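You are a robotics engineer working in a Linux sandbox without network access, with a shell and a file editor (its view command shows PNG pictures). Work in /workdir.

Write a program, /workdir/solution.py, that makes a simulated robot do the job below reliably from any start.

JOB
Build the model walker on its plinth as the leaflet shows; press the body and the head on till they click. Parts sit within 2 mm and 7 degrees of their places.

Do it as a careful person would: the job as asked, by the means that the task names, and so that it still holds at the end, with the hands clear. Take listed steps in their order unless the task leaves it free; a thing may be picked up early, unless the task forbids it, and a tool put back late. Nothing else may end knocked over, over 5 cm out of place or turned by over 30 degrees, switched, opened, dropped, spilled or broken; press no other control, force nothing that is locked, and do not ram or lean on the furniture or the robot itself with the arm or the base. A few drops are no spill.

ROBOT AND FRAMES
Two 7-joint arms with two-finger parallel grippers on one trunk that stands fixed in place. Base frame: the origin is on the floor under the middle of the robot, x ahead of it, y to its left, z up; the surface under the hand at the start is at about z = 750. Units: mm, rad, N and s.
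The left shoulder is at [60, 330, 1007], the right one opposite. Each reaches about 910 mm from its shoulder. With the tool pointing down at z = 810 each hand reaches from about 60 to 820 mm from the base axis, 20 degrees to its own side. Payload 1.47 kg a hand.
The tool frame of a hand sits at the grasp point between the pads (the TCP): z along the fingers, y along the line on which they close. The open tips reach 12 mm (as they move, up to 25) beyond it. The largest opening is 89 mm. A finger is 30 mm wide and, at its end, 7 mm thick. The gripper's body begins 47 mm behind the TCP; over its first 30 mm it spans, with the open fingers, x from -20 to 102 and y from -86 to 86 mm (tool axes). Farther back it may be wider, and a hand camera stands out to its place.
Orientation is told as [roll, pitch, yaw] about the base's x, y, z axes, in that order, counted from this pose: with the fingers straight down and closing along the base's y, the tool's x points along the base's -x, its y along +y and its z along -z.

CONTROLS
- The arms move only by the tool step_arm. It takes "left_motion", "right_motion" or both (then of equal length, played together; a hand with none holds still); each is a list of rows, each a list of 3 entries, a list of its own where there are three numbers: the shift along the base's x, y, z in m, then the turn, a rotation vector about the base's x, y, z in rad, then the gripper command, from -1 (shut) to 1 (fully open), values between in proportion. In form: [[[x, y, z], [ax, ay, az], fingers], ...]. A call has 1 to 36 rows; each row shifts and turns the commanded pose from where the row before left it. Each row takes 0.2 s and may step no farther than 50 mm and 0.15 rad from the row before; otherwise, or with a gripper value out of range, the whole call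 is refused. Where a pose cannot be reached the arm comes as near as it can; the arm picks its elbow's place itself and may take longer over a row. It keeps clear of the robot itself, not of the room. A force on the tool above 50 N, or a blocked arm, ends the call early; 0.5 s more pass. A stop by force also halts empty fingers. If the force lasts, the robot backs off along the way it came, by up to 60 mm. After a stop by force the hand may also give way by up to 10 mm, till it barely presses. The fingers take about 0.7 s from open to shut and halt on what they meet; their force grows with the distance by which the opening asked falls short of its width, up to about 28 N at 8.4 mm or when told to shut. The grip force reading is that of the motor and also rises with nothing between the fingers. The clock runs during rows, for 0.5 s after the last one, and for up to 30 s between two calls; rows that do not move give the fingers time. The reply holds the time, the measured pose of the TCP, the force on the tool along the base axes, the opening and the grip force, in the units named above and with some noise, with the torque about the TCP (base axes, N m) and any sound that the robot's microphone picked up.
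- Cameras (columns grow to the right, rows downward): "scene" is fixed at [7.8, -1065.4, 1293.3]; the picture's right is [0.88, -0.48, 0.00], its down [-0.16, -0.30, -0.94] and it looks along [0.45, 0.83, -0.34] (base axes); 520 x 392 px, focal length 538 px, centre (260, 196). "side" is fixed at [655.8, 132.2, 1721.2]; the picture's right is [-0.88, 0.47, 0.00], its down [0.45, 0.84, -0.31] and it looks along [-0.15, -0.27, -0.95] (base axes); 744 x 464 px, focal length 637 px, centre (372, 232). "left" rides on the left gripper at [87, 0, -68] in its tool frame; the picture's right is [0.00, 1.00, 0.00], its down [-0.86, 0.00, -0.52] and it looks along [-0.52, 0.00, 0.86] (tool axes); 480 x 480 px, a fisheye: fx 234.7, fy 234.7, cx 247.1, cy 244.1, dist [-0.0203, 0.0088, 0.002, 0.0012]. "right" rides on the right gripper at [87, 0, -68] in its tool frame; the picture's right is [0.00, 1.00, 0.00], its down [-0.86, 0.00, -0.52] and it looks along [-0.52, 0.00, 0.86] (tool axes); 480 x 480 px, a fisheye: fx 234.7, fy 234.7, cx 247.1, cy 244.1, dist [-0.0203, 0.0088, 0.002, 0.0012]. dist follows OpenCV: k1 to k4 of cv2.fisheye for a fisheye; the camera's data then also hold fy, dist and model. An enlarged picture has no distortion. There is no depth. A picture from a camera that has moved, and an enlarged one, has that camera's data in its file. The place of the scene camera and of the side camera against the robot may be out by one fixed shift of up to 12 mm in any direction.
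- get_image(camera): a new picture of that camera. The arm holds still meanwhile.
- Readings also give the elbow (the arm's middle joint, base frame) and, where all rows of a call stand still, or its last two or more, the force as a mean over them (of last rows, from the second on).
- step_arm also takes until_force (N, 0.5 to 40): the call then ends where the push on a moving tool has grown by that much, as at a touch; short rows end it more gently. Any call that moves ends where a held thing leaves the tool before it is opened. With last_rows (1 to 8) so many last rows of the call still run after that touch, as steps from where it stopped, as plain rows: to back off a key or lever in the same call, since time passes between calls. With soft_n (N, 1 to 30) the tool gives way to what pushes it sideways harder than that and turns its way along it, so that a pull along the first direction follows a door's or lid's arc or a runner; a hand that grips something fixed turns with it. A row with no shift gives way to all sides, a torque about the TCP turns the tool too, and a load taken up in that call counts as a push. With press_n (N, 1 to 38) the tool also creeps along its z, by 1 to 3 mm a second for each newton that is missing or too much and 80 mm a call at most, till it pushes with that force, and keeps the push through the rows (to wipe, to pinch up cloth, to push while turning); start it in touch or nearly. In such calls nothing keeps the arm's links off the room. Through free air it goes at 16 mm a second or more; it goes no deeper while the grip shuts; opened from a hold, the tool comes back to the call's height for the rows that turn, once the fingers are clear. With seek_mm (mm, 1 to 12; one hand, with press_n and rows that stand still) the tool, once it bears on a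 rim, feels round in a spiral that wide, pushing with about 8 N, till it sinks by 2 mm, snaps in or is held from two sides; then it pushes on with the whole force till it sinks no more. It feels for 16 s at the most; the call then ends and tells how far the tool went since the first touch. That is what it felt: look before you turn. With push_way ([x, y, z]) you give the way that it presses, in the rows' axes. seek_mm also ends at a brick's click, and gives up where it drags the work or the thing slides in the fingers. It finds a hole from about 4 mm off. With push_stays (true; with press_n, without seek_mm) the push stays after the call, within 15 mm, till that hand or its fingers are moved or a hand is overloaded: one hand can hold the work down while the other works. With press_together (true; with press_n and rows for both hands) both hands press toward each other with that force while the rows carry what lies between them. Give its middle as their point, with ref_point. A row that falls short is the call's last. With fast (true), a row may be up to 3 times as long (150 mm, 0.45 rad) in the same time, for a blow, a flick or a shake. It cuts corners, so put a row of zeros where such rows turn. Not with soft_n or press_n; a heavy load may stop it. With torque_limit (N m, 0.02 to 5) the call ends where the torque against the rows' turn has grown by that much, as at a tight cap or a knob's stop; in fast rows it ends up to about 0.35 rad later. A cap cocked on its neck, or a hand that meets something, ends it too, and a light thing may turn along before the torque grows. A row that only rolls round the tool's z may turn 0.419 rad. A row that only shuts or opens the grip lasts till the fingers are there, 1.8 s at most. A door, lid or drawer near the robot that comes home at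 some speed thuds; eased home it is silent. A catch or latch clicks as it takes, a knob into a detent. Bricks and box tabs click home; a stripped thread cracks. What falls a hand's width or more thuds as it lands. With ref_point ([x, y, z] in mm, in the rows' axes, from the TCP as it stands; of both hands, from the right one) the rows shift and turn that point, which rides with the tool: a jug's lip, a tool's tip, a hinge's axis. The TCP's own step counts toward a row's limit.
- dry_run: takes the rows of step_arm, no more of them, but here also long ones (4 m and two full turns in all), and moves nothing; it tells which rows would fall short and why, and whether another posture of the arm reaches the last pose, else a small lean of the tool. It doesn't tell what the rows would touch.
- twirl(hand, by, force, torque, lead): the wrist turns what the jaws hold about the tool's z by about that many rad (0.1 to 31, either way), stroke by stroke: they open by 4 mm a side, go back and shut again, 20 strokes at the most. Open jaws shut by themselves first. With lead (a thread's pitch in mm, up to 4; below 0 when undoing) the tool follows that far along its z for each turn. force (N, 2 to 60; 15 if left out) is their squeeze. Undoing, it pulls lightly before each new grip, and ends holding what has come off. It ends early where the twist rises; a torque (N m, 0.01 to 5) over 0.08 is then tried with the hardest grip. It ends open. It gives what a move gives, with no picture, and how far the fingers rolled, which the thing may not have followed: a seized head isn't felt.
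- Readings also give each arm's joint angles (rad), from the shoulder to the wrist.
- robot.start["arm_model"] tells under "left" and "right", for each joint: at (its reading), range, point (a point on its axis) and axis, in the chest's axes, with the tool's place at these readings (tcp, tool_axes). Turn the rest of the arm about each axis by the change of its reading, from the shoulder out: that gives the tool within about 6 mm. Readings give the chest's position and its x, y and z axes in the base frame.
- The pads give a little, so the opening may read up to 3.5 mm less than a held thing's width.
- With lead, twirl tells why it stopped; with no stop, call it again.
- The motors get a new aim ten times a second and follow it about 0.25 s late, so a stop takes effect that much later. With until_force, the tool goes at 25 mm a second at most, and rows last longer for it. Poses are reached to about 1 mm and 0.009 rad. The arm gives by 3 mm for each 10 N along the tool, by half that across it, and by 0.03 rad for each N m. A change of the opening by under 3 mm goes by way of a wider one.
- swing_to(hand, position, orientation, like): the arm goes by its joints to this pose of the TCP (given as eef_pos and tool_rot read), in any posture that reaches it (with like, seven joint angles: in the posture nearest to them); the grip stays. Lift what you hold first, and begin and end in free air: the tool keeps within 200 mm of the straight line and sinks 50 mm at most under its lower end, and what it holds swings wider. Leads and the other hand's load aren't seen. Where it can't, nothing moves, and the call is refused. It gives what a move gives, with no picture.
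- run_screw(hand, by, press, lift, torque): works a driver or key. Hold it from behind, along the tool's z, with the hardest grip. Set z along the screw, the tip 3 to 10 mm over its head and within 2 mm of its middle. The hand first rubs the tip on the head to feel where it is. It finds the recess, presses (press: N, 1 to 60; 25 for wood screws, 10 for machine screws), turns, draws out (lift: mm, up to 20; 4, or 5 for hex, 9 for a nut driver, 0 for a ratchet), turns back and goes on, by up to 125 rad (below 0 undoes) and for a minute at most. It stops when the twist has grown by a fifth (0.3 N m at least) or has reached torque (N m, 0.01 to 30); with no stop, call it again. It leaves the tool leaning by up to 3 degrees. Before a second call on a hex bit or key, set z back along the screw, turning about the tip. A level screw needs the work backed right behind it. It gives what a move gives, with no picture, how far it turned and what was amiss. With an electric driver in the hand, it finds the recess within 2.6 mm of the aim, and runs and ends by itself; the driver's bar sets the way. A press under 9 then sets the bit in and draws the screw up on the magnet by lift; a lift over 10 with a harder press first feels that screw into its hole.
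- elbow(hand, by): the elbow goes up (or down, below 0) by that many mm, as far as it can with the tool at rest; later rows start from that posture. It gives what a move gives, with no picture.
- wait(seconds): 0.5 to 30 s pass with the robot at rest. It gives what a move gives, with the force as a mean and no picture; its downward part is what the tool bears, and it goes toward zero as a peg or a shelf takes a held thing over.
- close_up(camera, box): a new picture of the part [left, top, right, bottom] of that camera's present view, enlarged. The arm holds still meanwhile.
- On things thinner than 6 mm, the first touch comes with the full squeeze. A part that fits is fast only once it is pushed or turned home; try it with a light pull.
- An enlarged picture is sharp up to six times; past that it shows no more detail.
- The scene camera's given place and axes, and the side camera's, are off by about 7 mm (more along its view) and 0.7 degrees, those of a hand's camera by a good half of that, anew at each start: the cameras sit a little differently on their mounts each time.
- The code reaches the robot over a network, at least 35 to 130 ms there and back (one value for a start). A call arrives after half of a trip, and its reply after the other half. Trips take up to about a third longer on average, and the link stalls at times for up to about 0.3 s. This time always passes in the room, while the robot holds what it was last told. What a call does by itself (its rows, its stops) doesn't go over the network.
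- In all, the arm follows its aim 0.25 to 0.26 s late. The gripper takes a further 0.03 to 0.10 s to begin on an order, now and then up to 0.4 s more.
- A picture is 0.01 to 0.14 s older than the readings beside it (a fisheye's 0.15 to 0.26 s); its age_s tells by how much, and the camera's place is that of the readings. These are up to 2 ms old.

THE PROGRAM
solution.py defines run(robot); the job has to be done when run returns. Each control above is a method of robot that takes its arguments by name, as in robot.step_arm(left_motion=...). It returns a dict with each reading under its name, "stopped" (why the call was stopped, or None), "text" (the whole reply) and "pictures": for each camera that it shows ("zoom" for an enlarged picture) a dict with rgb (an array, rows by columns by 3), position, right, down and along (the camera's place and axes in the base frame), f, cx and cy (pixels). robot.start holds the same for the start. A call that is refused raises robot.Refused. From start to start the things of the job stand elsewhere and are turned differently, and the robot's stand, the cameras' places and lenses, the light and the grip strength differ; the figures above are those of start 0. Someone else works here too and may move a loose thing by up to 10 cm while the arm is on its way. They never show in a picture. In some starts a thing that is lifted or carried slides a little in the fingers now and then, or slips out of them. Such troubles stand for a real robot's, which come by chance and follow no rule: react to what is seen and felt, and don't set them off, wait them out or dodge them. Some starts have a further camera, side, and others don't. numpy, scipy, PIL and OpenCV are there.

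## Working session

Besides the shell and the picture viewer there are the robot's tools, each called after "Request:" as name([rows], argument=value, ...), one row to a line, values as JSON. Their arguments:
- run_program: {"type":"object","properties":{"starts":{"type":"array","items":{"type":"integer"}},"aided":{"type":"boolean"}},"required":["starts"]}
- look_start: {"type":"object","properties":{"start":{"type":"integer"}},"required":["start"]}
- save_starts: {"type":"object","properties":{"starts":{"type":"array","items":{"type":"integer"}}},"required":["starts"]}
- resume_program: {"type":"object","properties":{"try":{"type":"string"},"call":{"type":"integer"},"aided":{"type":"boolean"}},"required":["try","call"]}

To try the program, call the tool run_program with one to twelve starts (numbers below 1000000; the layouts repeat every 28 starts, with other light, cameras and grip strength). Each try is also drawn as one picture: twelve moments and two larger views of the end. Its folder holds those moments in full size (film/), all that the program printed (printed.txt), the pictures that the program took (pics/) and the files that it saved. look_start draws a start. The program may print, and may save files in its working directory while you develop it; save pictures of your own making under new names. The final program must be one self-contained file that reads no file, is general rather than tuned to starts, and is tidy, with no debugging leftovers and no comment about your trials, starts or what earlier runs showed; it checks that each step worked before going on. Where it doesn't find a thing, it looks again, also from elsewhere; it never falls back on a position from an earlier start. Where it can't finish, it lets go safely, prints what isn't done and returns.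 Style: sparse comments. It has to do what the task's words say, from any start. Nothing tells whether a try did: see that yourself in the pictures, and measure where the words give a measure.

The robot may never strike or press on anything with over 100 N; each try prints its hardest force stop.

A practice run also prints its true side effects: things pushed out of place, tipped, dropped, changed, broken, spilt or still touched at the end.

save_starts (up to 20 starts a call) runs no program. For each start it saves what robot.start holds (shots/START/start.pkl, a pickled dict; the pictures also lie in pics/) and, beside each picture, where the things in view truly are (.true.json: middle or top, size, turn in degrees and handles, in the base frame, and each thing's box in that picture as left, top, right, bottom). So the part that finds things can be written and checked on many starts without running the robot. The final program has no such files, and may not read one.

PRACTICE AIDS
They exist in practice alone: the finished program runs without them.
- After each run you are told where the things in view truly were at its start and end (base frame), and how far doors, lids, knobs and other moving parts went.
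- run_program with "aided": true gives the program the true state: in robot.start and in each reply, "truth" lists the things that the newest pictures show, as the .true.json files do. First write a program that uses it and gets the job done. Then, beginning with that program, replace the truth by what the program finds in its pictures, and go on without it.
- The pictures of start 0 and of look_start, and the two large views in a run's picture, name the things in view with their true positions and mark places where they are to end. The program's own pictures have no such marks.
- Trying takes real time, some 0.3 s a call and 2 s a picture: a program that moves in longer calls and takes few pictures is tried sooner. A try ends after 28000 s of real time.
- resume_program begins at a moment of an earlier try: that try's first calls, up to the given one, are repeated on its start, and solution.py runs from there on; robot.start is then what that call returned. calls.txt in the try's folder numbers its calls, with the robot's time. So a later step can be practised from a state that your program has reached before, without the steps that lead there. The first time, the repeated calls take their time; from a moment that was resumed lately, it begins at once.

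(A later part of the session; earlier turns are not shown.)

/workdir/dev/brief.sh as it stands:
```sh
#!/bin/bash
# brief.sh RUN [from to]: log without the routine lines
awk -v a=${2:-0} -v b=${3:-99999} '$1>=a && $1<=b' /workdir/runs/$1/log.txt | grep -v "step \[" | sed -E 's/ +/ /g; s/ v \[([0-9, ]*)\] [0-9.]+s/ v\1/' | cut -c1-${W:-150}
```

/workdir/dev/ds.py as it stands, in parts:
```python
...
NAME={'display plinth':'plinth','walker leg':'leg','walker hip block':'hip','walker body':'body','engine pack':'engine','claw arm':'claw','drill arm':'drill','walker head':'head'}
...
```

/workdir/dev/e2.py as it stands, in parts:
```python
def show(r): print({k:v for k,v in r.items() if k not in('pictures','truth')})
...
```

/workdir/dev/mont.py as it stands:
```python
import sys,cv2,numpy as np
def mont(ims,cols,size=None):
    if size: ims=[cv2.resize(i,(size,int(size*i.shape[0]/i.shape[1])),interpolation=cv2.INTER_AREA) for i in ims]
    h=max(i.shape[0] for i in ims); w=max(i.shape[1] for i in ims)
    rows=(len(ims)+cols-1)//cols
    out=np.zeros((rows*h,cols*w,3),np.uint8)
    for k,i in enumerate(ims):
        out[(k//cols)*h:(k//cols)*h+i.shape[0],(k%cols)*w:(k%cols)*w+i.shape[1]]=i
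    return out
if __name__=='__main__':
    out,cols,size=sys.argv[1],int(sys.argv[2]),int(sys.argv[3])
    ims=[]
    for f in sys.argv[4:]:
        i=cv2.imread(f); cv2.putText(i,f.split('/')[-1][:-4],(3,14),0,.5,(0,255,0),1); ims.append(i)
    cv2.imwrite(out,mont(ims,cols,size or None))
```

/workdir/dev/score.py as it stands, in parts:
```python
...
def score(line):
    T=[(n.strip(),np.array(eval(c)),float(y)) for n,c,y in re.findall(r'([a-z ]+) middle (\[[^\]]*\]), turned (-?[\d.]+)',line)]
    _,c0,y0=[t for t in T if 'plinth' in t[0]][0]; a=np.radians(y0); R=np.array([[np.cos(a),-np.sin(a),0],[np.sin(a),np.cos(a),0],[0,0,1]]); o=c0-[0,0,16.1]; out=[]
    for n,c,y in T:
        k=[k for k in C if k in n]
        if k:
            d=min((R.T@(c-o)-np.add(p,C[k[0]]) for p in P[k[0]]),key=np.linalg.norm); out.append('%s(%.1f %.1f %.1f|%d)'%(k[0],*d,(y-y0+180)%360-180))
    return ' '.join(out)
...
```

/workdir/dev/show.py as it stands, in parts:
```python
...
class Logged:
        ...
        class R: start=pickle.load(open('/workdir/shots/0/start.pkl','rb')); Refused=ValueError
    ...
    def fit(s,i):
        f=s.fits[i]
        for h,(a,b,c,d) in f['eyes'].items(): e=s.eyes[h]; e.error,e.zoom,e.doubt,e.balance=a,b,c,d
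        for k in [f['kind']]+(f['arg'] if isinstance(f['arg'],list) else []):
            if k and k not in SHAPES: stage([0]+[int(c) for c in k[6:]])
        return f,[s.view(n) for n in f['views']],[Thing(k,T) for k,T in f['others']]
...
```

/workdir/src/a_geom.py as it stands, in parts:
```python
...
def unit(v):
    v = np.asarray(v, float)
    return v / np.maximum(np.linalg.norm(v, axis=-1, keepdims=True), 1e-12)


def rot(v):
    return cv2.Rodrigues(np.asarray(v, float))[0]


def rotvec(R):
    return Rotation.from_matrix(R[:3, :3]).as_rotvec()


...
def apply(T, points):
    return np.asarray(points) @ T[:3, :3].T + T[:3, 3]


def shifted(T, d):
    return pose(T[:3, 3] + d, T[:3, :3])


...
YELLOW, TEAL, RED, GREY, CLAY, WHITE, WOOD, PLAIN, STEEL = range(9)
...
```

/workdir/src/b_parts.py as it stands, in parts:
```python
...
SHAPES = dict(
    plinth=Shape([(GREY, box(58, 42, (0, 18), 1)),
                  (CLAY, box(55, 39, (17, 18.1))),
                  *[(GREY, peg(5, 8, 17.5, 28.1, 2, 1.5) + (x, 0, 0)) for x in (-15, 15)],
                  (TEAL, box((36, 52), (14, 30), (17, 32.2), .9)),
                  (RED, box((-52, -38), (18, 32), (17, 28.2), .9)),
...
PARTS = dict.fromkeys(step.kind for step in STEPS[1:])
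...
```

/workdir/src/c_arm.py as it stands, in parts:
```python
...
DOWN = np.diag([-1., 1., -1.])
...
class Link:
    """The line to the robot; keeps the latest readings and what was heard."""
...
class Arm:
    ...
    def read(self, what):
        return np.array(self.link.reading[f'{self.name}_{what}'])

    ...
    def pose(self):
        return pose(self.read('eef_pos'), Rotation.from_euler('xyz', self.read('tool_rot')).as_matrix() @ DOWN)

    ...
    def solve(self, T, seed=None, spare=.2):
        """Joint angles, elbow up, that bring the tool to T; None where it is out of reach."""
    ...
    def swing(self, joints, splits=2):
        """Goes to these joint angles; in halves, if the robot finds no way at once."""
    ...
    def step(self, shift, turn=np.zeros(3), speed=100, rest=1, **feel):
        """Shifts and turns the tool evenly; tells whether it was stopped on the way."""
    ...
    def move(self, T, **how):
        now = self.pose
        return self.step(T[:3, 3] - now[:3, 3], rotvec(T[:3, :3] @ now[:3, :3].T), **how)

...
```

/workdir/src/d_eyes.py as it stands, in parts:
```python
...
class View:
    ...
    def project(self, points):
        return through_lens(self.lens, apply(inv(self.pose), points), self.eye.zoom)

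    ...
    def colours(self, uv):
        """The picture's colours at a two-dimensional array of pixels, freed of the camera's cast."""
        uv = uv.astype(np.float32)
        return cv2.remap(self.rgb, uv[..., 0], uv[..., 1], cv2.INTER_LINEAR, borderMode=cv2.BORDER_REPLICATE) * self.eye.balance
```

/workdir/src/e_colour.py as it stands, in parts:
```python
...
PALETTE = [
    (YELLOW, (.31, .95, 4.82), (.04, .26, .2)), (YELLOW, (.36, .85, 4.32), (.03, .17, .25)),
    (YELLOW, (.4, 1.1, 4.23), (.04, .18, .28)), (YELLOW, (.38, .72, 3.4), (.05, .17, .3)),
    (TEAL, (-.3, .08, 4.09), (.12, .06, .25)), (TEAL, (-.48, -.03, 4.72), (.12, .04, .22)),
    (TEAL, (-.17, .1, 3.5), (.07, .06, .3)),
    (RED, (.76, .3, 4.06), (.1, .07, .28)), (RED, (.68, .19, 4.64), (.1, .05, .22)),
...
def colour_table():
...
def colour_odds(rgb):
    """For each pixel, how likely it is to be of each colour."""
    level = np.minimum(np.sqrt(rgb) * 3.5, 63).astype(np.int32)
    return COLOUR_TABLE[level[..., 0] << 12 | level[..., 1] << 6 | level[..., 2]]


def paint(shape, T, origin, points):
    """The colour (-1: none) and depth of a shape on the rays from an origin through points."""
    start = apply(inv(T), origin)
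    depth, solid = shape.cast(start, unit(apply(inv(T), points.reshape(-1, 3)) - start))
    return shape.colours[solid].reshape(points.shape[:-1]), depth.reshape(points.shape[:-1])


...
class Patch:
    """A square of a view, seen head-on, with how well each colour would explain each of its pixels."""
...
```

```bash
cd /workdir; for d in runs/02[1-3]*; do awk '/attach/{k=$5} /push_home/{printf "%s %s %s %s | ",k,$4,$5,$6} END{print ""}' $d/log.txt; done
```

```text
leg [-0.2 0.2 13.6] | leg [0.4 -0.3 14.1] | hip [-0.2 0.1 13.3] | body [0.1 -0.1 14.2] | engine [-0.2 0.7 31.7] | claw [-14.8 -0.1 0.1] | drill [15.7 -0.1 -0.1] | head [-0.1 0.4 11.6] | 
leg [0.1 0.9 15.0] | leg [-0.2 -0.0 14.2] | hip [0.3 0.4 13.2] | body [0.3 0.1 14.0] | engine [-0.1 0.4 31.4] | claw [-14.8 0.1 -0.1] | drill [15.0 -0.0 0.7] | head [-0.5 -0.3 11.6] | head [1.1 0.5 -0.4] | 
leg [0.8 0.3 14.9] | leg [-0.1 -0.2 14.2] | hip [-0.1 -0.2 13.4] | body [-0.3 -0.1 14.2] | engine [-0.1 -0.1 32.0] | claw [-14.8 0.3 -0.1] | drill [15.3 -0.3 0.5] | head [0.1 0.1 11.8] | 
leg [-0.0 0.1 14.0] | leg [-0.5 0.2 14.2] | hip [0.2 0.2 13.3] | body [0.3 -0.3 13.7] | engine [0.2 -0.3 32.0] | claw [-15.1 0.1 -0.0] | drill [15.1 -1.0 0.3] | head [0.1 0.2 12.3] | claw [-15.3 -0.2 0.1] | 
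leg [0.1 0.7 14.2] | 
leg [-0.1 0.5 13.9] | leg [0.7 -0.4 14.5] | hip [0.1 0.2 13.4] | body [1.0 -0.0 14.1] | engine [-0.1 0.2 32.2] | claw [-15.4 -0.4 -0.1] | drill [15.3 -0.1 0.1] | drill [15.2 0.0 -0.9] | drill [14.8 -0.0 -0.5] | drill [14.5 0.6 -0.1] | head [0.2 0.3 12.1] | 
leg [0.3 -0.2 14.3] | leg [-0.4 0.6 14.3] | hip [0.2 -0.1 13.0] | body [-0.3 0.2 14.1] | engine [-0.0 -0.1 32.8] | claw [-15.1 0.0 -0.0] | claw [-15.1 0.8 -0.4] | drill [15.1 -0.3 0.2] | head [0.4 -0.2 10.9] | 
leg [0.2 0.3 13.7] | leg [-0.3 0.5 14.0] | hip [-0.3 0.3 12.2] | body [0.4 0.1 13.8] | engine [0.3 0.2 32.0] | claw [-14.8 0.0 -0.2] | drill [15.1 0.3 0.3] | head [-0.2 -0.6 12.5] | 
leg [-0.2 -0.2 13.7] | leg [-0.1 0.1 13.9] | leg [-0.5 0.1 13.9] | hip [0.8 1.4 13.8] | body [0.5 0.1 14.1] | engine [-0.1 0.1 32.1] | claw [-14.9 -0.3 0.3] | drill [14.6 -0.5 -0.6] | head [0.4 0.3 12.2] | 
leg [1.0 -1.4 13.1] | leg [-0.2 0.1 13.5] | hip [-0.2 0.2 12.8] | body [-0.1 0.3 13.8] | engine [0.0 0.2 32.0] | claw [-15.6 0.1 0.3] | drill [14.9 0.0 0.3] | head [-0.3 0.1 12.1] | 
```

```bash
cd /workdir; cp solution.py /tmp/sol_prev.py; cat src/a_geom.py src/b_parts.py src/c_arm.py > solution.py; cat >> solution.py <<'EOF'

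def run(robot):
    link=Link(robot); rng=np.random.default_rng(0); out=open('log.txt','w')
    for name,p,yaw in (('left',(490,-60,893),-1.57),('right',(430,60,880),1.0),('left',(560,100,850),0)):
        a=Arm(link,name); T=pose(p,rot(Z*yaw)@DOWN); a.swing(a.solve(T)); a.move(shifted(a.pose,-Z*20),speed=60,rest=2)
        def go(d,**k):
            A=a.pose; a.step(np.array(d,float),**k); B=a.pose; print(name,d,np.round((B-A)[:3,3],2),np.round(rotvec(B[:3,:3]@A[:3,:3].T)*1000,1),file=out,flush=True)
        for _ in range(3): go((0,0,0),rest=2)
        for ax in np.eye(3):
            for s in (.5,.5,.5,.5,-.5,-.5,-.5,-.5,1,1,-1,-1,3,-3): go(tuple(float(v) for v in ax*s),rest=2)
        a.swing(a.solve(pose((420,500*a.side,1090),rot(Z*-1.57*a.side)@DOWN)))
EOF
```

```text
(no output)
```

Request:
run_program(starts=[62])

```text
start 62: the program crashed; ended at 63 s after 48 calls; force stops 0; side effects: none; picture: runs/024_start62/film.png
truly, at the start (base frame, mm): display plinth middle [501.0, -91.0, 775.0], turned -92.0 degrees; walker leg middle [595.0, 56.0, 792.0], turned 6.0 degrees; walker leg middle [420.0, -328.0, 783.0], turned 52.0 degrees; walker hip block middle [672.0, -158.0, 774.0], turned 120.0 degrees; engine pack middle [630.0, 4.0, 782.0], turned -1.0 degrees; claw arm middle [690.0, 65.0, 784.0], turned -46.0 degrees; drill arm middle [580.0, -259.0, 784.0], turned -119.0 degrees; walker body middle [673.0, -83.0, 785.0], turned 106.0 degrees; walker head middle [583.0, -354.0, 769.0], turned -90.0 degrees; cream project board middle [588.0, -119.0, 754.0], turned -92.0 degrees
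truly, at the end (base frame, mm): display plinth middle [501.0, -91.0, 775.0], turned -92.0 degrees; walker leg middle [595.0, 56.0, 792.0], turned 6.0 degrees; walker leg middle [420.0, -328.0, 783.0], turned 52.0 degrees; walker hip block middle [672.0, -158.0, 774.0], turned 120.0 degrees; engine pack middle [630.0, 4.0, 782.0], turned -1.0 degrees; claw arm middle [690.0, 65.0, 784.0], turned -46.0 degrees; drill arm middle [580.0, -259.0, 784.0], turned -119.0 degrees; walker body middle [673.0, -83.0, 785.0], turned 106.0 degrees; walker head middle [583.0, -354.0, 769.0], turned -90.0 degrees; cream project board middle [588.0, -119.0, 754.0], turned -92.0 degrees
Traceback (most recent call last):
  File "solution.py", line 448, in run
    a=Arm(link,name); T=pose(p,rot(Z*yaw)@DOWN); a.swing(a.solve(T)); a.move(shifted(a.pose,-Z*20),speed=60,rest=2)
                                                 ~~~~~~~^^^^^^^^^^^^
  File "solution.py", line 399, in swing
    T = self.forward(joints)[0]
        ~~~~~~~~~~~~^^^^^^^^
  File "solution.py", line 362, in forward
    for axis, point, turn in zip(self.axes, self.points, joints - self.zero):
                                                         ~~~~~~~^~~~~~~~~~~
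TypeError: unsupported operand type(s) for -: 'NoneType' and 'float'
```

```bash
cd /workdir; cat runs/024_start62/log.txt
```

```text
left (0, 0, 0) [0. 0. 0.] [0. 0. 0.]
left (0, 0, 0) [0. 0. 0.] [0. 0. 0.]
left (0, 0, 0) [0. 0. 0.] [0. 0. 0.]
left (0.5, 0.0, 0.0) [ 1.  -0.3 -1.1] [0. 0. 0.]
left (0.5, 0.0, 0.0) [ 0.9 -0.2  0.2] [0. 0. 0.]
left (0.5, 0.0, 0.0) [ 1.2  0.4 -0.1] [0. 0. 0.]
left (0.5, 0.0, 0.0) [0.  0.  0.1] [0. 0. 0.]
left (-0.5, -0.0, -0.0) [ 0.  -0.1  0. ] [0. 0. 0.]
left (-0.5, -0.0, -0.0) [-1.8 -0.6 -0.1] [0. 0. 0.]
left (-0.5, -0.0, -0.0) [ 0.1  0.  -0.1] [0. 0. 0.]
left (-0.5, -0.0, -0.0) [0.  0.1 0. ] [0. 0. 0.]
left (1.0, 0.0, 0.0) [ 1.5  0.7 -0.1] [0. 0. 0.]
left (1.0, 0.0, 0.0) [0.3 0.9 0.1] [0. 0. 0.]
left (-1.0, -0.0, -0.0) [-0.1  0.  -0.1] [0. 0. 0.]
left (-1.0, -0.0, -0.0) [-1.6 -1.   0.2] [0. 0. 0.]
left (3.0, 0.0, 0.0) [ 2.3  0.6 -0.1] [0. 0. 0.]
left (-3.0, -0.0, -0.0) [-3.3  0.1  0. ] [0. 0. 0.]
left (0.0, 0.5, 0.0) [1.5 0.5 1. ] [0. 0. 0.]
left (0.0, 0.5, 0.0) [-0.3  0.2 -0.5] [0. 0. 0.]
left (0.0, 0.5, 0.0) [-1.1  0.4 -0.1] [0. 0. 0.]
left (0.0, 0.5, 0.0) [ 0.   0.  -0.1] [0. 0. 0.]
left (-0.0, -0.5, -0.0) [ 0.  0. -1.] [0. 0. 0.]
left (-0.0, -0.5, -0.0) [ 0.6 -1.4  1.1] [0. 0. 0.]
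left (-0.0, -0.5, -0.0) [0.  0.  0.1] [0. 0. 0.]
left (-0.0, -0.5, -0.0) [ 1.  -0.1 -0.1] [0. 0. 0.]
left (0.0, 1.0, 0.0) [-0.7  1.2  0. ] [0. 0. 0.]
left (0.0, 1.0, 0.0) [ 0.5  1.  -0.1] [0. 0. 0.]
left (-0.0, -1.0, -0.0) [-0.3 -0.8 -0.1] [0. 0. 0.]
left (-0.0, -1.0, -0.0) [-0.5 -1.   0.4] [0. 0. 0.]
left (0.0, 3.0, 0.0) [ 0.1  2.2 -0.1] [0. 0. 0.]
left (-0.0, -3.0, -0.0) [-0.6 -2.4  0.6] [0. 0. 0.]
left (0.0, 0.0, 0.5) [ 1.1 -0.4  1.2] [0. 0. 0.]
left (0.0, 0.0, 0.5) [-0.1  0.  -0.1] [0. 0. 0.]
left (0.0, 0.0, 0.5) [0. 0. 0.] [0. 0. 0.]
left (0.0, 0.0, 0.5) [0. 0. 0.] [0. 0. 0.]
left (-0.0, -0.0, -0.5) [-0.2 -1.  -1.1] [0. 0. 0.]
left (-0.0, -0.0, -0.5) [ 0.5  1.3 -0.9] [0. 0. 0.]
left (-0.0, -0.0, -0.5) [ 0.  -0.1  0. ] [0. 0. 0.]
left (-0.0, -0.0, -0.5) [-0.4 -1.2 -0.9] [0. 0. 0.]
left (0.0, 0.0, 1.0) [0.3 1.  1. ] [0. 0. 0.]
left (0.0, 0.0, 1.0) [-0.1  0.2  1.8] [0. 0. 0.]
left (-0.0, -0.0, -1.0) [-0.9  0.4 -0.8] [0. 0. 0.]
left (-0.0, -0.0, -1.0) [ 0.9 -0.2 -0.9] [0. 0. 0.]
left (0.0, 0.0, 3.0) [ 0.8 -0.3  2.3] [0. 0. 0.]
left (-0.0, -0.0, -3.0) [ 0.  -0.1 -3.2] [0. 0. 0.]
```

```bash
cd /workdir; cat src/a_geom.py src/b_parts.py src/c_arm.py > solution.py; cat >> solution.py <<'EOF'

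def run(robot):
    link=Link(robot); rng=np.random.default_rng(0); out=open('log.txt','w')
    for name,p,yaw in (('left',(490,-60,893),-1.57),):
        a=Arm(link,name); T=pose(p,rot(Z*yaw)@DOWN); a.swing(a.solve(T)); a.move(shifted(a.pose,-Z*20),speed=60,rest=2)
        A=a.pose; C=np.zeros(3); q0=a.read('joint angles')
        def go(d,**k):
            a.step(np.array(d,float),**k); C[:]+=d; B=a.pose; print(np.round(C,1),np.round((B-A)[:3,3],2),np.round((a.read('joint angles')-q0)*1000).astype(int),a.read('tool_rot'),file=out,flush=True)
        for _ in range(14): go((.2,0,0),rest=2)
        for _ in range(14): go((-.2,0,0),rest=2)
        for _ in range(10): go((0,0,.2),rest=2)
        for _ in range(10): go((0,0,-.2),rest=2)
        for _ in range(6):
            d=np.round(rng.normal(0,8,3),1); go(d,rest=2); go(-d,rest=2)
EOF
```

```text
(no output)
```

Request:
run_program(starts=[62])

```text
start 62: the program ran to its end; ended at 78 s after 62 calls; force stops 0; side effects: none; picture: runs/025_start62/film.png
truly, at the start (base frame, mm): display plinth middle [501.0, -91.0, 775.0], turned -92.0 degrees; walker leg middle [595.0, 56.0, 792.0], turned 6.0 degrees; walker leg middle [420.0, -328.0, 783.0], turned 52.0 degrees; walker hip block middle [672.0, -158.0, 774.0], turned 120.0 degrees; engine pack middle [630.0, 4.0, 782.0], turned -1.0 degrees; claw arm middle [690.0, 65.0, 784.0], turned -46.0 degrees; drill arm middle [580.0, -259.0, 784.0], turned -119.0 degrees; walker body middle [673.0, -83.0, 785.0], turned 106.0 degrees; walker head middle [583.0, -354.0, 769.0], turned -90.0 degrees; cream project board middle [588.0, -119.0, 754.0], turned -92.0 degrees
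truly, at the end (base frame, mm): display plinth middle [501.0, -91.0, 775.0], turned -92.0 degrees; walker leg middle [595.0, 56.0, 792.0], turned 6.0 degrees; walker leg middle [420.0, -328.0, 783.0], turned 52.0 degrees; walker hip block middle [672.0, -158.0, 774.0], turned 120.0 degrees; engine pack middle [630.0, 4.0, 782.0], turned -1.0 degrees; claw arm middle [690.0, 65.0, 784.0], turned -46.0 degrees; drill arm middle [580.0, -259.0, 784.0], turned -119.0 degrees; walker body middle [673.0, -83.0, 785.0], turned 106.0 degrees; walker head middle [583.0, -354.0, 769.0], turned -90.0 degrees; cream project board middle [588.0, -119.0, 754.0], turned -92.0 degrees; leaflet middle [870.0, -108.0, 883.0], turned -94.0 degrees
```

```bash
cd /workdir; cat runs/025_start62/log.txt
```

```text
[0.2 0.  0. ] [0.  0.1 0. ] [0 0 0 0 0 0 0] [ 0.     0.    -1.569]
[0.4 0.  0. ] [ 0.9  0.6 -0.9] [-2  2  0  0  1 -2 -2] [ 0.     0.    -1.569]
[0.6 0.  0. ] [ 0.9  0.5 -0.9] [ 0  2  0  0  1 -2 -2] [ 0.     0.    -1.569]
[0.8 0.  0. ] [ 0.9  0.5 -0.9] [ 0  2  0  0  1 -2 -2] [ 0.     0.    -1.569]
[1. 0. 0.] [ 1.7  0.5 -0.8] [-2  6  0 -3  1  0 -3] [ 0.     0.    -1.569]
[1.2 0.  0. ] [ 1.7  0.5 -0.7] [-2  6  0 -3  1  0 -3] [ 0.     0.    -1.569]
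[1.4 0.  0. ] [ 2.8  0.1 -1.1] [-2  7  0 -7  1  0 -3] [ 0.     0.    -1.569]
[1.6 0.  0. ] [ 2.7  0.1 -1. ] [-2  7  0 -7  1  0 -3] [ 0.     0.    -1.569]
[1.8 0.  0. ] [ 2.8  0.1 -1. ] [-2  7  0 -7  1  0 -3] [ 0.     0.    -1.569]
[2. 0. 0.] [ 2.8  0.1 -1. ] [-2  7  0 -7  1  0 -3] [ 0.     0.    -1.569]
[2.2 0.  0. ] [ 2.7  0.1 -1. ] [-2  7  0 -7  1  0 -3] [ 0.     0.    -1.569]
[2.4 0.  0. ] [ 3.6 -0.3 -1. ] [ -2  11   0 -12   1   2  -3] [ 0.     0.    -1.569]
[2.6 0.  0. ] [ 3.8  0.6 -0.8] [ -4   9   0 -10   1   2  -5] [ 0.     0.    -1.569]
[2.8 0.  0. ] [ 3.8  0.6 -0.9] [ -4   9   0 -10   1   2  -5] [ 0.     0.    -1.569]
[2.6 0.  0. ] [ 3.8  0.6 -0.9] [ -4   9   0 -10   1   2  -5] [ 0.     0.    -1.569]
[2.4 0.  0. ] [ 2.9  0.7 -0.8] [-4  6  0 -7  1  0 -5] [ 0.     0.    -1.569]
[2.2 0.  0. ] [ 2.9  0.7 -0.9] [-4  7  0 -7  1  0 -5] [ 0.     0.    -1.569]
[2. 0. 0.] [2.9 0.7 0.3] [-4  6  0 -8  1  3 -5] [ 0.     0.    -1.569]
[1.8 0.  0. ] [2.9 0.7 0.2] [-4  6  0 -8  1  3 -5] [ 0.     0.    -1.569]
[1.6 0.  0. ] [ 1.7  0.3 -0.9] [-2  4  0 -3  1  0 -3] [ 0.     0.    -1.569]
[1.4 0.  0. ] [ 1.7  0.4 -1. ] [-2  6  0 -3  1  0 -3] [ 0.     0.    -1.569]
[1.2 0.  0. ] [ 1.7  0.4 -1. ] [-2  6  0 -3  1  0 -3] [ 0.     0.    -1.569]
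[1. 0. 0.] [ 1.7  0.3 -1. ] [-2  6  0 -3  1  0 -3] [ 0.     0.    -1.569]
[0.8 0.  0. ] [ 1.7  0.3 -1. ] [-2  6  0 -3  1  0 -3] [ 0.     0.    -1.569]
[0.6 0.  0. ] [ 1.7  0.4 -1. ] [-2  6  0 -3  1  0 -3] [ 0.     0.    -1.569]
[0.4 0.  0. ] [ 1.7  0.4 -1. ] [-2  6  0 -3  1  0 -3] [ 0.     0.    -1.569]
[0.2 0.  0. ] [ 1.7  0.4 -1. ] [-2  6  0 -3  1  0 -3] [ 0.     0.    -1.569]
[0. 0. 0.] [ 0.9  0.8 -0.6] [ 0  2  0  0  1 -2 -2] [ 0.     0.    -1.569]
[0.  0.  0.2] [ 0.9  0.8 -0.7] [ 0  2  0  0  1 -2 -2] [ 0.     0.    -1.569]
[0.  0.  0.4] [0.9 0.8 0.3] [ 0  0  0  0  1  0 -2] [ 0.     0.    -1.569]
[0.  0.  0.6] [1.  0.7 1.3] [ 0 -1  0 -1  1  3 -2] [ 0.     0.    -1.569]
[0.  0.  0.8] [1.4 0.4 1.2] [ 0  0  0 -5  1  3 -2] [ 0.     0.    -1.569]
[0. 0. 1.] [1.4 0.4 1.3] [ 0  0  0 -5  1  3 -2] [ 0.     0.    -1.569]
[0.  0.  1.2] [1.4 0.4 1.3] [ 0  0  0 -5  1  3 -2] [ 0.     0.    -1.569]
[0.  0.  1.4] [1.4 0.4 1.3] [ 0  0  0 -5  1  3 -2] [ 0.     0.    -1.569]
[0.  0.  1.6] [ 0.9 -0.6  0.3] [ 0  4  0 -5  1  2  0] [ 0.     0.    -1.569]
[0.  0.  1.8] [1.3 0.5 0.5] [-2  2  0 -3  1  2 -2] [ 0.     0.    -1.569]
[0. 0. 2.] [1.3 0.4 0.4] [ 0  2  0 -3  1  2 -2] [ 0.     0.    -1.569]
[0.  0.  1.8] [ 1.1 -0.6  0.5] [ 0  4  0 -5  1  2  0] [ 0.     0.    -1.569]
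[0.  0.  1.6] [1.5 0.4 0.6] [ 0  2  0 -3  1  2 -2] [ 0.     0.    -1.569]
[0.  0.  1.4] [1.5 0.4 1.4] [ 0  0  0 -5  1  3 -2] [ 0.     0.    -1.569]
[0.  0.  1.2] [0.4 0.9 0.6] [ 0 -1  0  2  1  0 -2] [ 0.     0.    -1.569]
[0. 0. 1.] [1.5 0.2 0.6] [ 0  2  0 -3  1  2 -2] [ 0.     0.    -1.569]
[0.  0.  0.8] [1.4 0.2 0.7] [ 0  2  0 -3  1  2 -2] [ 0.     0.    -1.569]
[0.  0.  0.6] [ 1.8  0.2 -0.7] [ 0  4  0 -3  1  0 -3] [ 0.     0.    -1.569]
[0.  0.  0.4] [ 2.1  1.1 -0.6] [-2  4  0 -1  1  0 -5] [ 0.     0.    -1.569]
[0.  0.  0.2] [ 2.1  1.  -0.6] [-2  4  0 -1  1  0 -5] [ 0.     0.    -1.569]
[0. 0. 0.] [ 2.1  1.  -0.6] [-2  4  0 -1  1  0 -5] [ 0.     0.    -1.569]
[ 1.  -1.1  5.1] [ 2.4 -0.1  4.6] [ -2   0   0 -14   1  14  -3] [ 0.     0.    -1.569]
[0. 0. 0.] [1.1 1.5 0.3] [-2  0  0  2  1  0 -3] [ 0.     0.    -1.569]
[ 0.8 -4.3  2.9] [ 1.5 -3.3  2.3] [  3   7   0 -17   1  10   2] [ 0.     0.    -1.569]
[0. 0. 0.] [0.6 0.4 0.5] [ 0  0  0 -1  1  2 -2] [ 0.     0.    -1.569]
[10.4  7.6 -5.6] [11.   8.1 -5.2] [-18  16  -5  -7   5  -9 -26] [ 0.     0.    -1.569]
[0. 0. 0.] [-0.2 -0.8  0. ] [3 0 0 0 1 0 2] [ 0.     0.    -1.569]
[-10.1  -5.    0.3] [-9.2 -6.   0.2] [ 15 -10   4  16   0  -5  19] [ 0.     0.    -1.569]
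[0. 0. 0.] [ 0.5 -0.7 -0.6] [ 1  4 -2 -1  1  0  0] [ 0.     0.    -1.569]
[-18.6  -1.8 -10. ] [-17.9  -0.7 -10.5] [ 20 -26   4  74  -2 -47  23] [ 0.     0.    -1.569]
[0. 0. 0.] [ 1.4  0.5 -0.4] [ 1  4 -2 -1  1  0 -3] [ 0.     0.    -1.569]
[-5.9 -4.4 -2.5] [-5.2 -3.8 -3.8] [ 12   2   0  11   1 -12  11] [ 0.     0.    -1.569]
[0. 0. 0.] [ 0.7 -1.  -0.7] [ 3  4 -2 -3  1  0 -2] [ 0.     0.    -1.569]
```

```bash
cd /workdir
cat dev/ds.py | head -30; cat > /tmp/g.py <<'EOF'
exec(open('/workdir/dev/show.py').read().split("if __name__")[0])
L=Logged('023_start62')
for i in (264,98,262,118):
    f,V,O=L.fit(i); v=V[0]; sh=SHAPES[f['kind']]; c=apply(f['T'],sh.centre)
    P=Patch(v,c,sh.radius*1.5,sh.radius/30,O); col,_=paint(sh,f['T'],P.origin,P.grid); rgb=v.colours(v.project(P.grid)); odds=colour_odds(rgb); raw=rgb/v.eye.balance
    for name,m in (('yellow wrong',(col==YELLOW)&(odds[...,YELLOW]<.5)&(P.open>.5)),('outside',(col<0)&(P.open>.5))):
        if m.any(): print(i,name,m.sum(),np.percentile(raw[m],(10,50,90),axis=0).round().tolist(),odds[m].mean(0).round(2))
EOF
python /tmp/g.py
```

```text
import sys,json,glob,pickle,time,os
sys.path.insert(0,'/workdir/dev')
os.environ.setdefault('OMP_NUM_THREADS','1'); os.environ.setdefault('OPENBLAS_NUM_THREADS','1')
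for _f in sorted(glob.glob('/workdir/src/*.py')): exec(compile(open(_f).read(),_f,'exec'))
from mont import mont
NAME={'display plinth':'plinth','walker leg':'leg','walker hip block':'hip','walker body':'body','engine pack':'engine','claw arm':'claw','drill arm':'drill','walker head':'head'}
RUNS=sorted(glob.glob('/workdir/runs/01[45]_*'))
def readpic(f):
    j=json.load(open(f[:-3]+'json'))
    for k in('position','right','down','along','dist'):
        if k in j: j[k]=np.array(j[k])
    j['rgb']=cv2.imread(f)[:,:,::-1].copy(); return j
class Run:
    def __init__(s,d):
        s.d=d; s.start=int(d.split('start')[1]); J=json.load(open(d+'/meta.json')); s.meta=J['meta']
        s.truth=[]
        for t in J['truth']:
            if not any(u['name']==t['name'] and np.linalg.norm(np.subtract(u['centre'],t['centre']))<6 for u in s.truth): s.truth.append(t)
        s.parts=[t for t in s.truth if t['name'] in NAME]
        class R: start=pickle.load(open(f'/workdir/shots/{s.start%28}/start.pkl','rb')); Refused=ValueError
        s.link=Link(R); s.arms={h:Arm(s.link,h) for h in('left','right')}; s.eyes={h:Eye(a) for h,a in s.arms.items()}
        F=[f for f in sorted(glob.glob(d+'/pics/*.png')) if '/000_' not in f]; s.views=[]
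        for m,f in zip(s.meta,F):
            v=View(s.eyes[m['hand']],readpic(f),np.array(m['tool']),m['opening']); v.tag=m['tag']; v.point=np.array(m['point']); v.hand=m['hand']; v.file=f; s.views.append(v)
    def of(s,t,tags=('part','near','calib')): return [v for v in s.views if v.tag in tags and np.linalg.norm(v.point-t['centre'])<6]
def tpose(t):
    sh=SHAPES[NAME[t['name']]]; R=rot(Z*np.radians(t['yaw'])); p=np.array(t['centre'])-R@sh.centre; p[2]=t['foot_top_z'][0]; return pose(p,R)
def overlay(view,shape,T,size=200,others=(),text='',margin=1.15):
    c=apply(T,shape.centre); uv=view.project(c[None])[0]; r=shape.radius/view.grain(c)*margin; k=size/2/r
    im=cv2.warpAffine(view.rgb[:,:,::-1],np.array([[-k,0,size/2+k*uv[0]],[0,-k,size/2+k*uv[1]]]),(size,size),flags=cv2.INTER_LINEAR)
264 yellow wrong 547 [[254.0, 224.0, 139.0], [255.0, 227.0, 143.0], [255.0, 233.0, 150.0]] [0.01 0.   0.   0.   0.   0.01 0.97 0.16 0.5 ]
264 outside 4537 [[251.0, 209.0, 127.0], [255.0, 234.0, 178.0], [255.0, 239.0, 186.0]] [0.03 0.01 0.01 0.04 0.01 0.14 0.77 0.22 0.53]
98 yellow wrong 681 [[244.0, 204.0, 122.0], [246.0, 225.0, 139.0], [247.0, 238.0, 160.0]] [0.03 0.   0.05 0.03 0.01 0.14 0.74 0.23 0.51]
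98 outside 3200 [[238.0, 216.0, 169.0], [246.0, 232.0, 182.0], [247.0, 239.0, 217.0]] [0.01 0.   0.   0.02 0.01 0.65 0.32 0.18 0.63]
262 yellow wrong 292 [[254.0, 211.0, 126.0], [255.0, 224.0, 144.0], [255.0, 243.0, 168.0]] [0.06 0.   0.01 0.01 0.03 0.03 0.85 0.21 0.48]
262 outside 3488 [[251.0, 226.0, 168.0], [255.0, 237.0, 183.0], [255.0, 255.0, 246.0]] [0.01 0.02 0.01 0.03 0.01 0.39 0.54 0.2  0.58]
118 outside 2481 [[234.0, 205.0, 147.0], [238.0, 217.0, 161.0], [239.0, 239.0, 228.0]] [0.   0.   0.   0.02 0.   0.22 0.75 0.17 0.55]
```

```bash
cd /workdir; cat dev/pal.py | head -30; cat > dev/t_col.py <<'EOF'
"""colour agreement of logged right fits under the present palette and with extra entries"""
exec(open('/workdir/dev/show.py').read().split("if __name__")[0])
base=list(PALETTE); variants={'base':[]}
exec(open('/tmp/variants.py').read())
tables={}
for n,extra in variants.items(): PALETTE=base+extra; tables[n]=colour_table()
for d in sys.argv[1:]:
    L=Logged(d); R={n:[] for n in tables}; W={n:[] for n in tables}; rng=np.random.default_rng(0)
    for i,f in enumerate(L.fits):
        if not f['kind'] or f['kind'] not in list(PARTS)+['plinth']: continue
        f,V,O=L.fit(i); sh=SHAPES[f['kind']]; c=apply(f['T'],sh.centre)
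        err=min([np.linalg.norm(c-x['centre']) for x in V[0].truth if NAME.get(x['name'])==f['kind']]+[99])
        if err>3.5: continue
        T2=shifted(f['T'],np.r_[unit(rng.normal(size=2)),0]*sh.radius*.8)
        for n,t in tables.items():
            COLOUR_TABLE=t; P=Patch(V[0],c,sh.radius*1.8,sh.radius/15,O); g,a=P.score(sh,f['T'])
            if a>300: R[n].append(g/(a+60)); g,a=P.score(sh,T2); W[n].append(g/(a+60))
    print(d,' | '.join('%s mean %.3f p5 %.2f <.5: %d wrong %.3f'%(n,np.mean(r),np.percentile(r,5),(np.array(r)<.5).sum(),np.mean(W[n])) for n,r in R.items()),flush=True)
EOF
cat > /tmp/variants.py <<'EOF'
variants['a']=[(YELLOW,(.15,.52,5.15),(.05,.07,.15))]
variants['b']=[(YELLOW,(.18,.58,5.12),(.06,.1,.16))]
EOF
python dev/t_col.py 023_start62 023_start63 023_start64 022_start59 > /tmp/o1 & python dev/t_col.py 023_start66 023_start67 022_start56 021_start30 021_start29; wait; cat /tmp/o1
```

```text
import numpy as np
D=np.load('/workdir/dev/pix.npy'); rng=np.random.default_rng(0); y=D[:,7].astype(int)
C0=D[:,:3]*np.array([205,172,124])/D[:,3:6]
def feat(C):
    F=np.log(C+10); return np.c_[F[:,0]-F[:,1],F[:,1]-F[:,2],F.mean(1)]
F=feat(C0*np.exp(rng.normal(0,.1,(len(D),1))+rng.normal(0,.012,(len(D),3))))
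N='YELLOW TEAL RED GREY CLAY WHITE WOOD'.split(); rows=[]
for c,k in enumerate((3,2,2,3,1,2,2)):
    x=F[y==c]; x=x[rng.choice(len(x),5000)]; o=x[np.argsort(x[:,2] if c else x[:,1])]; mu=np.array([p.mean(0) for p in np.array_split(o,k)]); sd=np.tile(x.std(0),(k,1)); nu=6
    for it in range(60):
        d2=(((x[:,None]-mu)/sd)**2).sum(2); p=(1+d2/nu)**(-(nu+3)/2)/sd.prod(1); r=p/p.sum(1,keepdims=True); w=r*(nu+3)/(nu+d2)
        mu=(w.T@x)/w.sum(0)[:,None]; sd=np.sqrt(np.einsum('nk,nkd->kd',w,(x[:,None]-mu)**2)/r.sum(0)[:,None])
    for m,s in zip(mu,sd): rows.append((c,m.round(2),np.maximum(s*1.1,.02).round(2))); print('    (%s, %s, %s),'%(N[c],tuple(map(float,rows[-1][1])),tuple(map(float,rows[-1][2]))))
F=feat(C0); P=np.zeros((len(F),7))
for c,m,s in rows: P[:,c]+=(1+(((F-m)/s)**2).sum(1)/6)**-4.5/s.prod()
P/=P.sum(1,keepdims=True)
print(np.array([P[y==c].mean(0) for c in range(7)]).round(2))
023_start66 base mean 0.800 p5 0.62 <.5: 1 wrong -0.523 | a mean 0.802 p5 0.62 <.5: 1 wrong -0.520 | b mean 0.802 p5 0.62 <.5: 1 wrong -0.520
023_start67 base mean 0.795 p5 0.64 <.5: 1 wrong -0.490 | a mean 0.796 p5 0.64 <.5: 1 wrong -0.486 | b mean 0.796 p5 0.64 <.5: 1 wrong -0.487
022_start56 base mean 0.813 p5 0.66 <.5: 0 wrong -0.418 | a mean 0.818 p5 0.68 <.5: 0 wrong -0.414 | b mean 0.818 p5 0.68 <.5: 0 wrong -0.415
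021_start30 base mean 0.767 p5 0.50 <.5: 8 wrong -0.528 | a mean 0.771 p5 0.50 <.5: 8 wrong -0.525 | b mean 0.770 p5 0.50 <.5: 8 wrong -0.525
021_start29 base mean 0.780 p5 0.49 <.5: 6 wrong -0.476 | a mean 0.784 p5 0.50 <.5: 6 wrong -0.472 | b mean 0.784 p5 0.50 <.5: 6 wrong -0.472
023_start62 base mean 0.715 p5 0.08 <.5: 16 wrong -0.522 | a mean 0.776 p5 0.58 <.5: 4 wrong -0.497 | b mean 0.769 p5 0.58 <.5: 5 wrong -0.499
023_start63 base mean 0.791 p5 0.60 <.5: 5 wrong -0.512 | a mean 0.794 p5 0.60 <.5: 5 wrong -0.507 | b mean 0.794 p5 0.60 <.5: 5 wrong -0.508
023_start64 base mean 0.795 p5 0.62 <.5: 1 wrong -0.536 | a mean 0.798 p5 0.62 <.5: 1 wrong -0.532 | b mean 0.797 p5 0.62 <.5: 1 wrong -0.532
022_start59 base mean 0.818 p5 0.68 <.5: 0 wrong -0.560 | a mean 0.819 p5 0.68 <.5: 0 wrong -0.558 | b mean 0.819 p5 0.68 <.5: 0 wrong -0.557
```

```bash
cd /workdir; python - <<'EOF'
import re
p='src/e_colour.py'; s=open(p).read()
s=s.replace("""(YELLOW, (.38, .72, 3.4), (.05, .17, .3)),
""","""(YELLOW, (.38, .72, 3.4), (.05, .17, .3)),
    (YELLOW, (.15, .52, 5.15), (.05, .07, .15)),
""")
open(p,'w').write(s)
EOF
dev/brief.sh 023_start62 0 300 | cut -c1-140 | head -70; cat dev/t_spot.py
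```

```text
 0 c0 learn_cameras 
 11 c6 #0 recog plinth [173 342 742] ag 67/30 DOUBT riv [60] err [-328.3 432.9 -32.6] yaw 171.7 tilt 49.8/0 v2
 11 c6 #1 recog none v3
 11 c7 #2 recog none v4
 11 c9 #3 recog none v5
 11 c9 #4 recog none v6
 26 c19 #5 recog plinth [499 -88 773] ag 84/88 riv [] err [-2.2 2.6 -2.3] yaw 0.1 tilt 0.4/0 v12
 73 c37 => [('[0.4 -1.9 -6.9]', 0.9998, 0.51), ('[1.6 0.0 -1.1]', 0.9942, 0.55)]
 73 c37 survey 
 78 c43 review 
 78 c43 #6 track plinth [501 -92 776] ag 87/90 moved 0.4/0.1 err [0.3 -1.0 0.5] yaw 0.0 tilt 0.0/0 v24, 23
 78 c43 #7 track leg [488 -89 800] ag -74/2 DOUBT moved 18.7/4.5 err [-107.1 -144.5 7.7] yaw -95.1 tilt 3.4/0 v24, 23
 78 c43 #8 track leg [508 -115 805] ag -83/3 DOUBT moved 15.7/8.4 err [-87.2 -170.8 12.9] yaw -94.1 tilt 7.6/0 v24, 23
 78 c43 => True 
 78 c45 #9 recog body [674 -84 784] ag 86/78 riv [] err [0.8 -1.2 -0.7] yaw -0.3 tilt 0.3/0 v26, 25
 78 c47 #10 recog engine [631 4 783] ag 77/86 riv [] err [0.6 -0.3 0.9] yaw 0.2 tilt 0.1/0 v28, 27
 78 c49 #11 recog claw [691 65 785] ag 84/71 riv [] err [1.2 -0.2 1.0] yaw 0.5 tilt 0.1/0 v29, 30
 78 c51 #12 recog hip [673 -159 774] ag 88/77 riv [638] err [0.8 -1.0 0.4] yaw 0.1 tilt 0.3/0 v32, 31
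 78 c53 #13 recog leg [420 -330 783] ag 84/74 riv [] err [0.2 -1.8 0.5] yaw 0.5 tilt 0.3/0 v34, 33
 78 c55 #14 recog drill [580 -259 784] ag 76/67 riv [] err [0.1 -0.4 0.2] yaw 0.9 tilt 0.6/0 v36, 35
 78 c57 #15 recog leg [596 56 793] ag 85/75 riv [] err [0.8 -0.2 1.1] yaw -0.2 tilt 0.3/0 v37, 38
 78 c59 #16 recog head [582 -355 770] ag 36/62 DOUBT riv [20] err [-0.9 -1.1 0.5] yaw -0.3 tilt 0.8/0 v40, 39
 78 c61 #17 recog drill [508 -50 781] ag 15/14 DOUBT riv [] err [-71.7 209.2 -3.0] yaw 85.0 tilt 131.3/0 v42, 41
 78 c63 #18 recog none v43, 44
 78 c64 #19 recog none v45
 78 c65 #20 recog none v46
 78 c66 #21 recog none v47
 78 c67 #22 recog none v48
 78 c68 #23 recog hip [750 532 773] ag 38/15 DOUBT riv [32] err [78.1 690.2 -0.8] yaw -30.5 tilt 104.3/0 v49
 78 c69 #24 recog none v50
 78 c69 #25 recog head [582 -355 770] ag 36/62 DOUBT riv [20] err [-0.9 -1.1 0.5] yaw -0.3 tilt 0.8/0 v40, 39
 148 c72 #26 recog head [582 -355 769] ag 59/68 DOUBT riv [] err [-1.2 -1.2 -0.2] yaw -0.4 tilt 0.7/0 v51, 40, 39
 157 c74 #27 recog head [582 -355 769] ag 67/68 riv [489] err [-0.8 -1.2 -0.3] yaw -0.6 tilt 0.1/0 v52, 51, 40, 39
 157 c74 => missing [] built [0]
 157 c74 attach 1 leg
 157 c74 grasp left leg w16.2 slant 0 tip [-0 -0 38] flaw 0.62
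 174 c78 #28 track leg [596 56 792] ag 87/77 moved 1.1/0.3 err [1.0 -0.1 -0.0] yaw -0.3 tilt 0.1/0 v53
 179 c81 => True op 16.1
 189 c86 #29 track leg [498 -77 846] ag 86/75 moved 1.3/0.3 err [1.1 -0.8 -0.3] yaw -0.4 tilt 0.2/0 v54
 189 c87 #30 track plinth [502 -91 775] ag 86/94 moved 1.0/0.0 err [0.9 -0.4 0.1] yaw -0.0 tilt 0.0/0 v55
 194 c92 #31 track leg [497 -77 829] ag 86/78 moved 0.9/0.2 err [1.4 -0.5 -0.2] yaw 0.2 tilt 0.3/0 v56
 194 c93 #32 track plinth [502 -91 775] ag 82/94 moved 0.2/0.0 err [0.9 -0.5 0.4] yaw -0.0 tilt 0.0/0 v57
 199 c97 push_home [-0.1 0.5 13.9]
 202 c98 => True [0.4 -0.1 -0.5]
 208 c101 check_seat 
 208 c102 #33 track plinth [502 -92 775] ag 88/96 moved 0.2/0.1 err [1.0 -0.6 0.2] yaw 0.0 tilt 0.1/0 v58
 208 c103 #34 track leg [498 -77 809] ag 87/76 moved 0.9/0.3 err [0.7 -0.9 -0.5] yaw 0.1 tilt 0.1/0 v59
 208 c103 => [0.4 0.2 -1.4] 0.1 deg
 208 c103 attach 2 leg
 208 c103 grasp right leg w16.2 slant 0 tip [4 -0 38] flaw 0.72
 215 c107 #35 track leg [420 -328 783] ag 84/68 moved 1.9/0.5 err [0.3 0.1 0.3] yaw 0.1 tilt 0.3/0 v60
 220 c110 => True op 16.2
 227 c114 #36 track leg [497 -109 898] ag 86/74 moved 1.1/0.6 err [0.5 -1.2 -0.4] yaw -0.2 tilt 0.7/1 v61
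 227 c115 #37 track plinth [501 -91 775] ag 85/88 moved 1.0/0.2 err [0.0 -0.4 0.4] yaw 0.0 tilt 0.1/0 v62
 233 c120 #38 track leg [496 -107 828] ag 85/65 moved 0.5/0.1 err [-0.0 -0.7 -0.3] yaw 0.3 tilt 0.3/0 v63
 233 c121 #39 track plinth [501 -91 775] ag 83/90 moved 0.3/0.3 err [0.1 -0.4 0.1] yaw 0.0 tilt 0.2/0 v64
 238 c125 push_home [0.7 -0.4 14.5]
 242 c127 => True [0.6 -0.2 -0.3]
 247 c130 check_seat 
 247 c131 #40 track plinth [501 -91 775] ag 85/88 moved 0.1/0.1 err [0.1 -0.4 0.2] yaw 0.0 tilt 0.1/0 v65
 247 c132 #41 track leg [495 -107 810] ag 81/65 moved 0.6/0.5 err [0.5 -0.9 -0.2] yaw -0.3 tilt 0.1/0 v66
 247 c132 => [0.6 -0.2 -1.0] 0.4 deg
 247 c132 attach 3 hip
 247 c132 grasp right hip w49.0 slant 0 tip [-0 -1 8] flaw 0.43
 252 c135 #42 track hip [672 -159 774] ag 83/76 moved 1.2/0.3 err [-0.2 -1.3 0.0] yaw 0.4 tilt 0.2/0 v67
 257 c138 => True op 49.4
 263 c142 #43 track hip [499 -92 878] ag 88/66 moved 1.4/0.9 err [0.7 0.2 -1.2] yaw -0.5 tilt 0.9/0 v68
 263 c143 #44 track leg [497 -76 810] ag 81/68 moved 0.9/0.4 err [-0.5 -0.0 -0.1] yaw 0.1 tilt 0.3/0 v69
 263 c143 #45 track leg [496 -107 809] ag 84/68 moved 1.2/0.4 err [0.7 -0.6 -1.4] yaw -0.6 tilt 0.2/0 v69
 269 c148 #46 track hip [500 -91 866] ag 90/77 moved 1.3/1.0 err [0.9 0.2 -0.8] yaw 0.2 tilt 1.0/1 v70
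"""t_spot.py RUN v0 v1: maps from above with spots"""
exec(open('/workdir/dev/show.py').read().split("if __name__")[0])
def first_glances(L,which=0):
    n=[i for i,m in enumerate(L.meta) if 'zoom' not in L.F[i]]; return n[2*which:2*which+2]
if __name__=='__main__':
  rows=[]
  for a in sys.argv[1:]:
    run,w=(a.split(':')+['0'])[:2]; L=Logged(run); V=[L.view(n) for n in first_glances(L,int(w))]
    for v in V: balance_colours(v)
    room=Room(); room.find_sheets(V); ims=[]
    S=room.spots(V); C=room.spots(V,colours=(CLAY,),size=24)
    for v in V:
        rgb,seen=from_above(v,room.table); ims.append(np.clip(rgb*np.where(seen,1,.4)[...,None],0,255).astype(np.uint8)[::-1,::-1,::-1])
    ims.append(cv2.cvtColor(np.clip(room.bare*4,0,255).astype(np.uint8),cv2.COLOR_GRAY2BGR)[::-1,::-1])
    ims=[cv2.resize(np.ascontiguousarray(i),None,fx=1.55,fy=1.55) for i in ims]
    for im in ims:
        for P,c in((S[:14],(255,0,255)),(C[:3],(0,0,255))):
            for k,p in enumerate(P):
                u=(int((639-p[1])/CELL*1.55),int((959-p[0])/CELL*1.55)); cv2.circle(im,u,5,c,1); cv2.putText(im,str(k),(u[0]+5,u[1]),0,.35,c,1)
    rows.append(np.hstack(ims))
  cv2.imwrite('/tmp/v.png',np.vstack(rows))
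```

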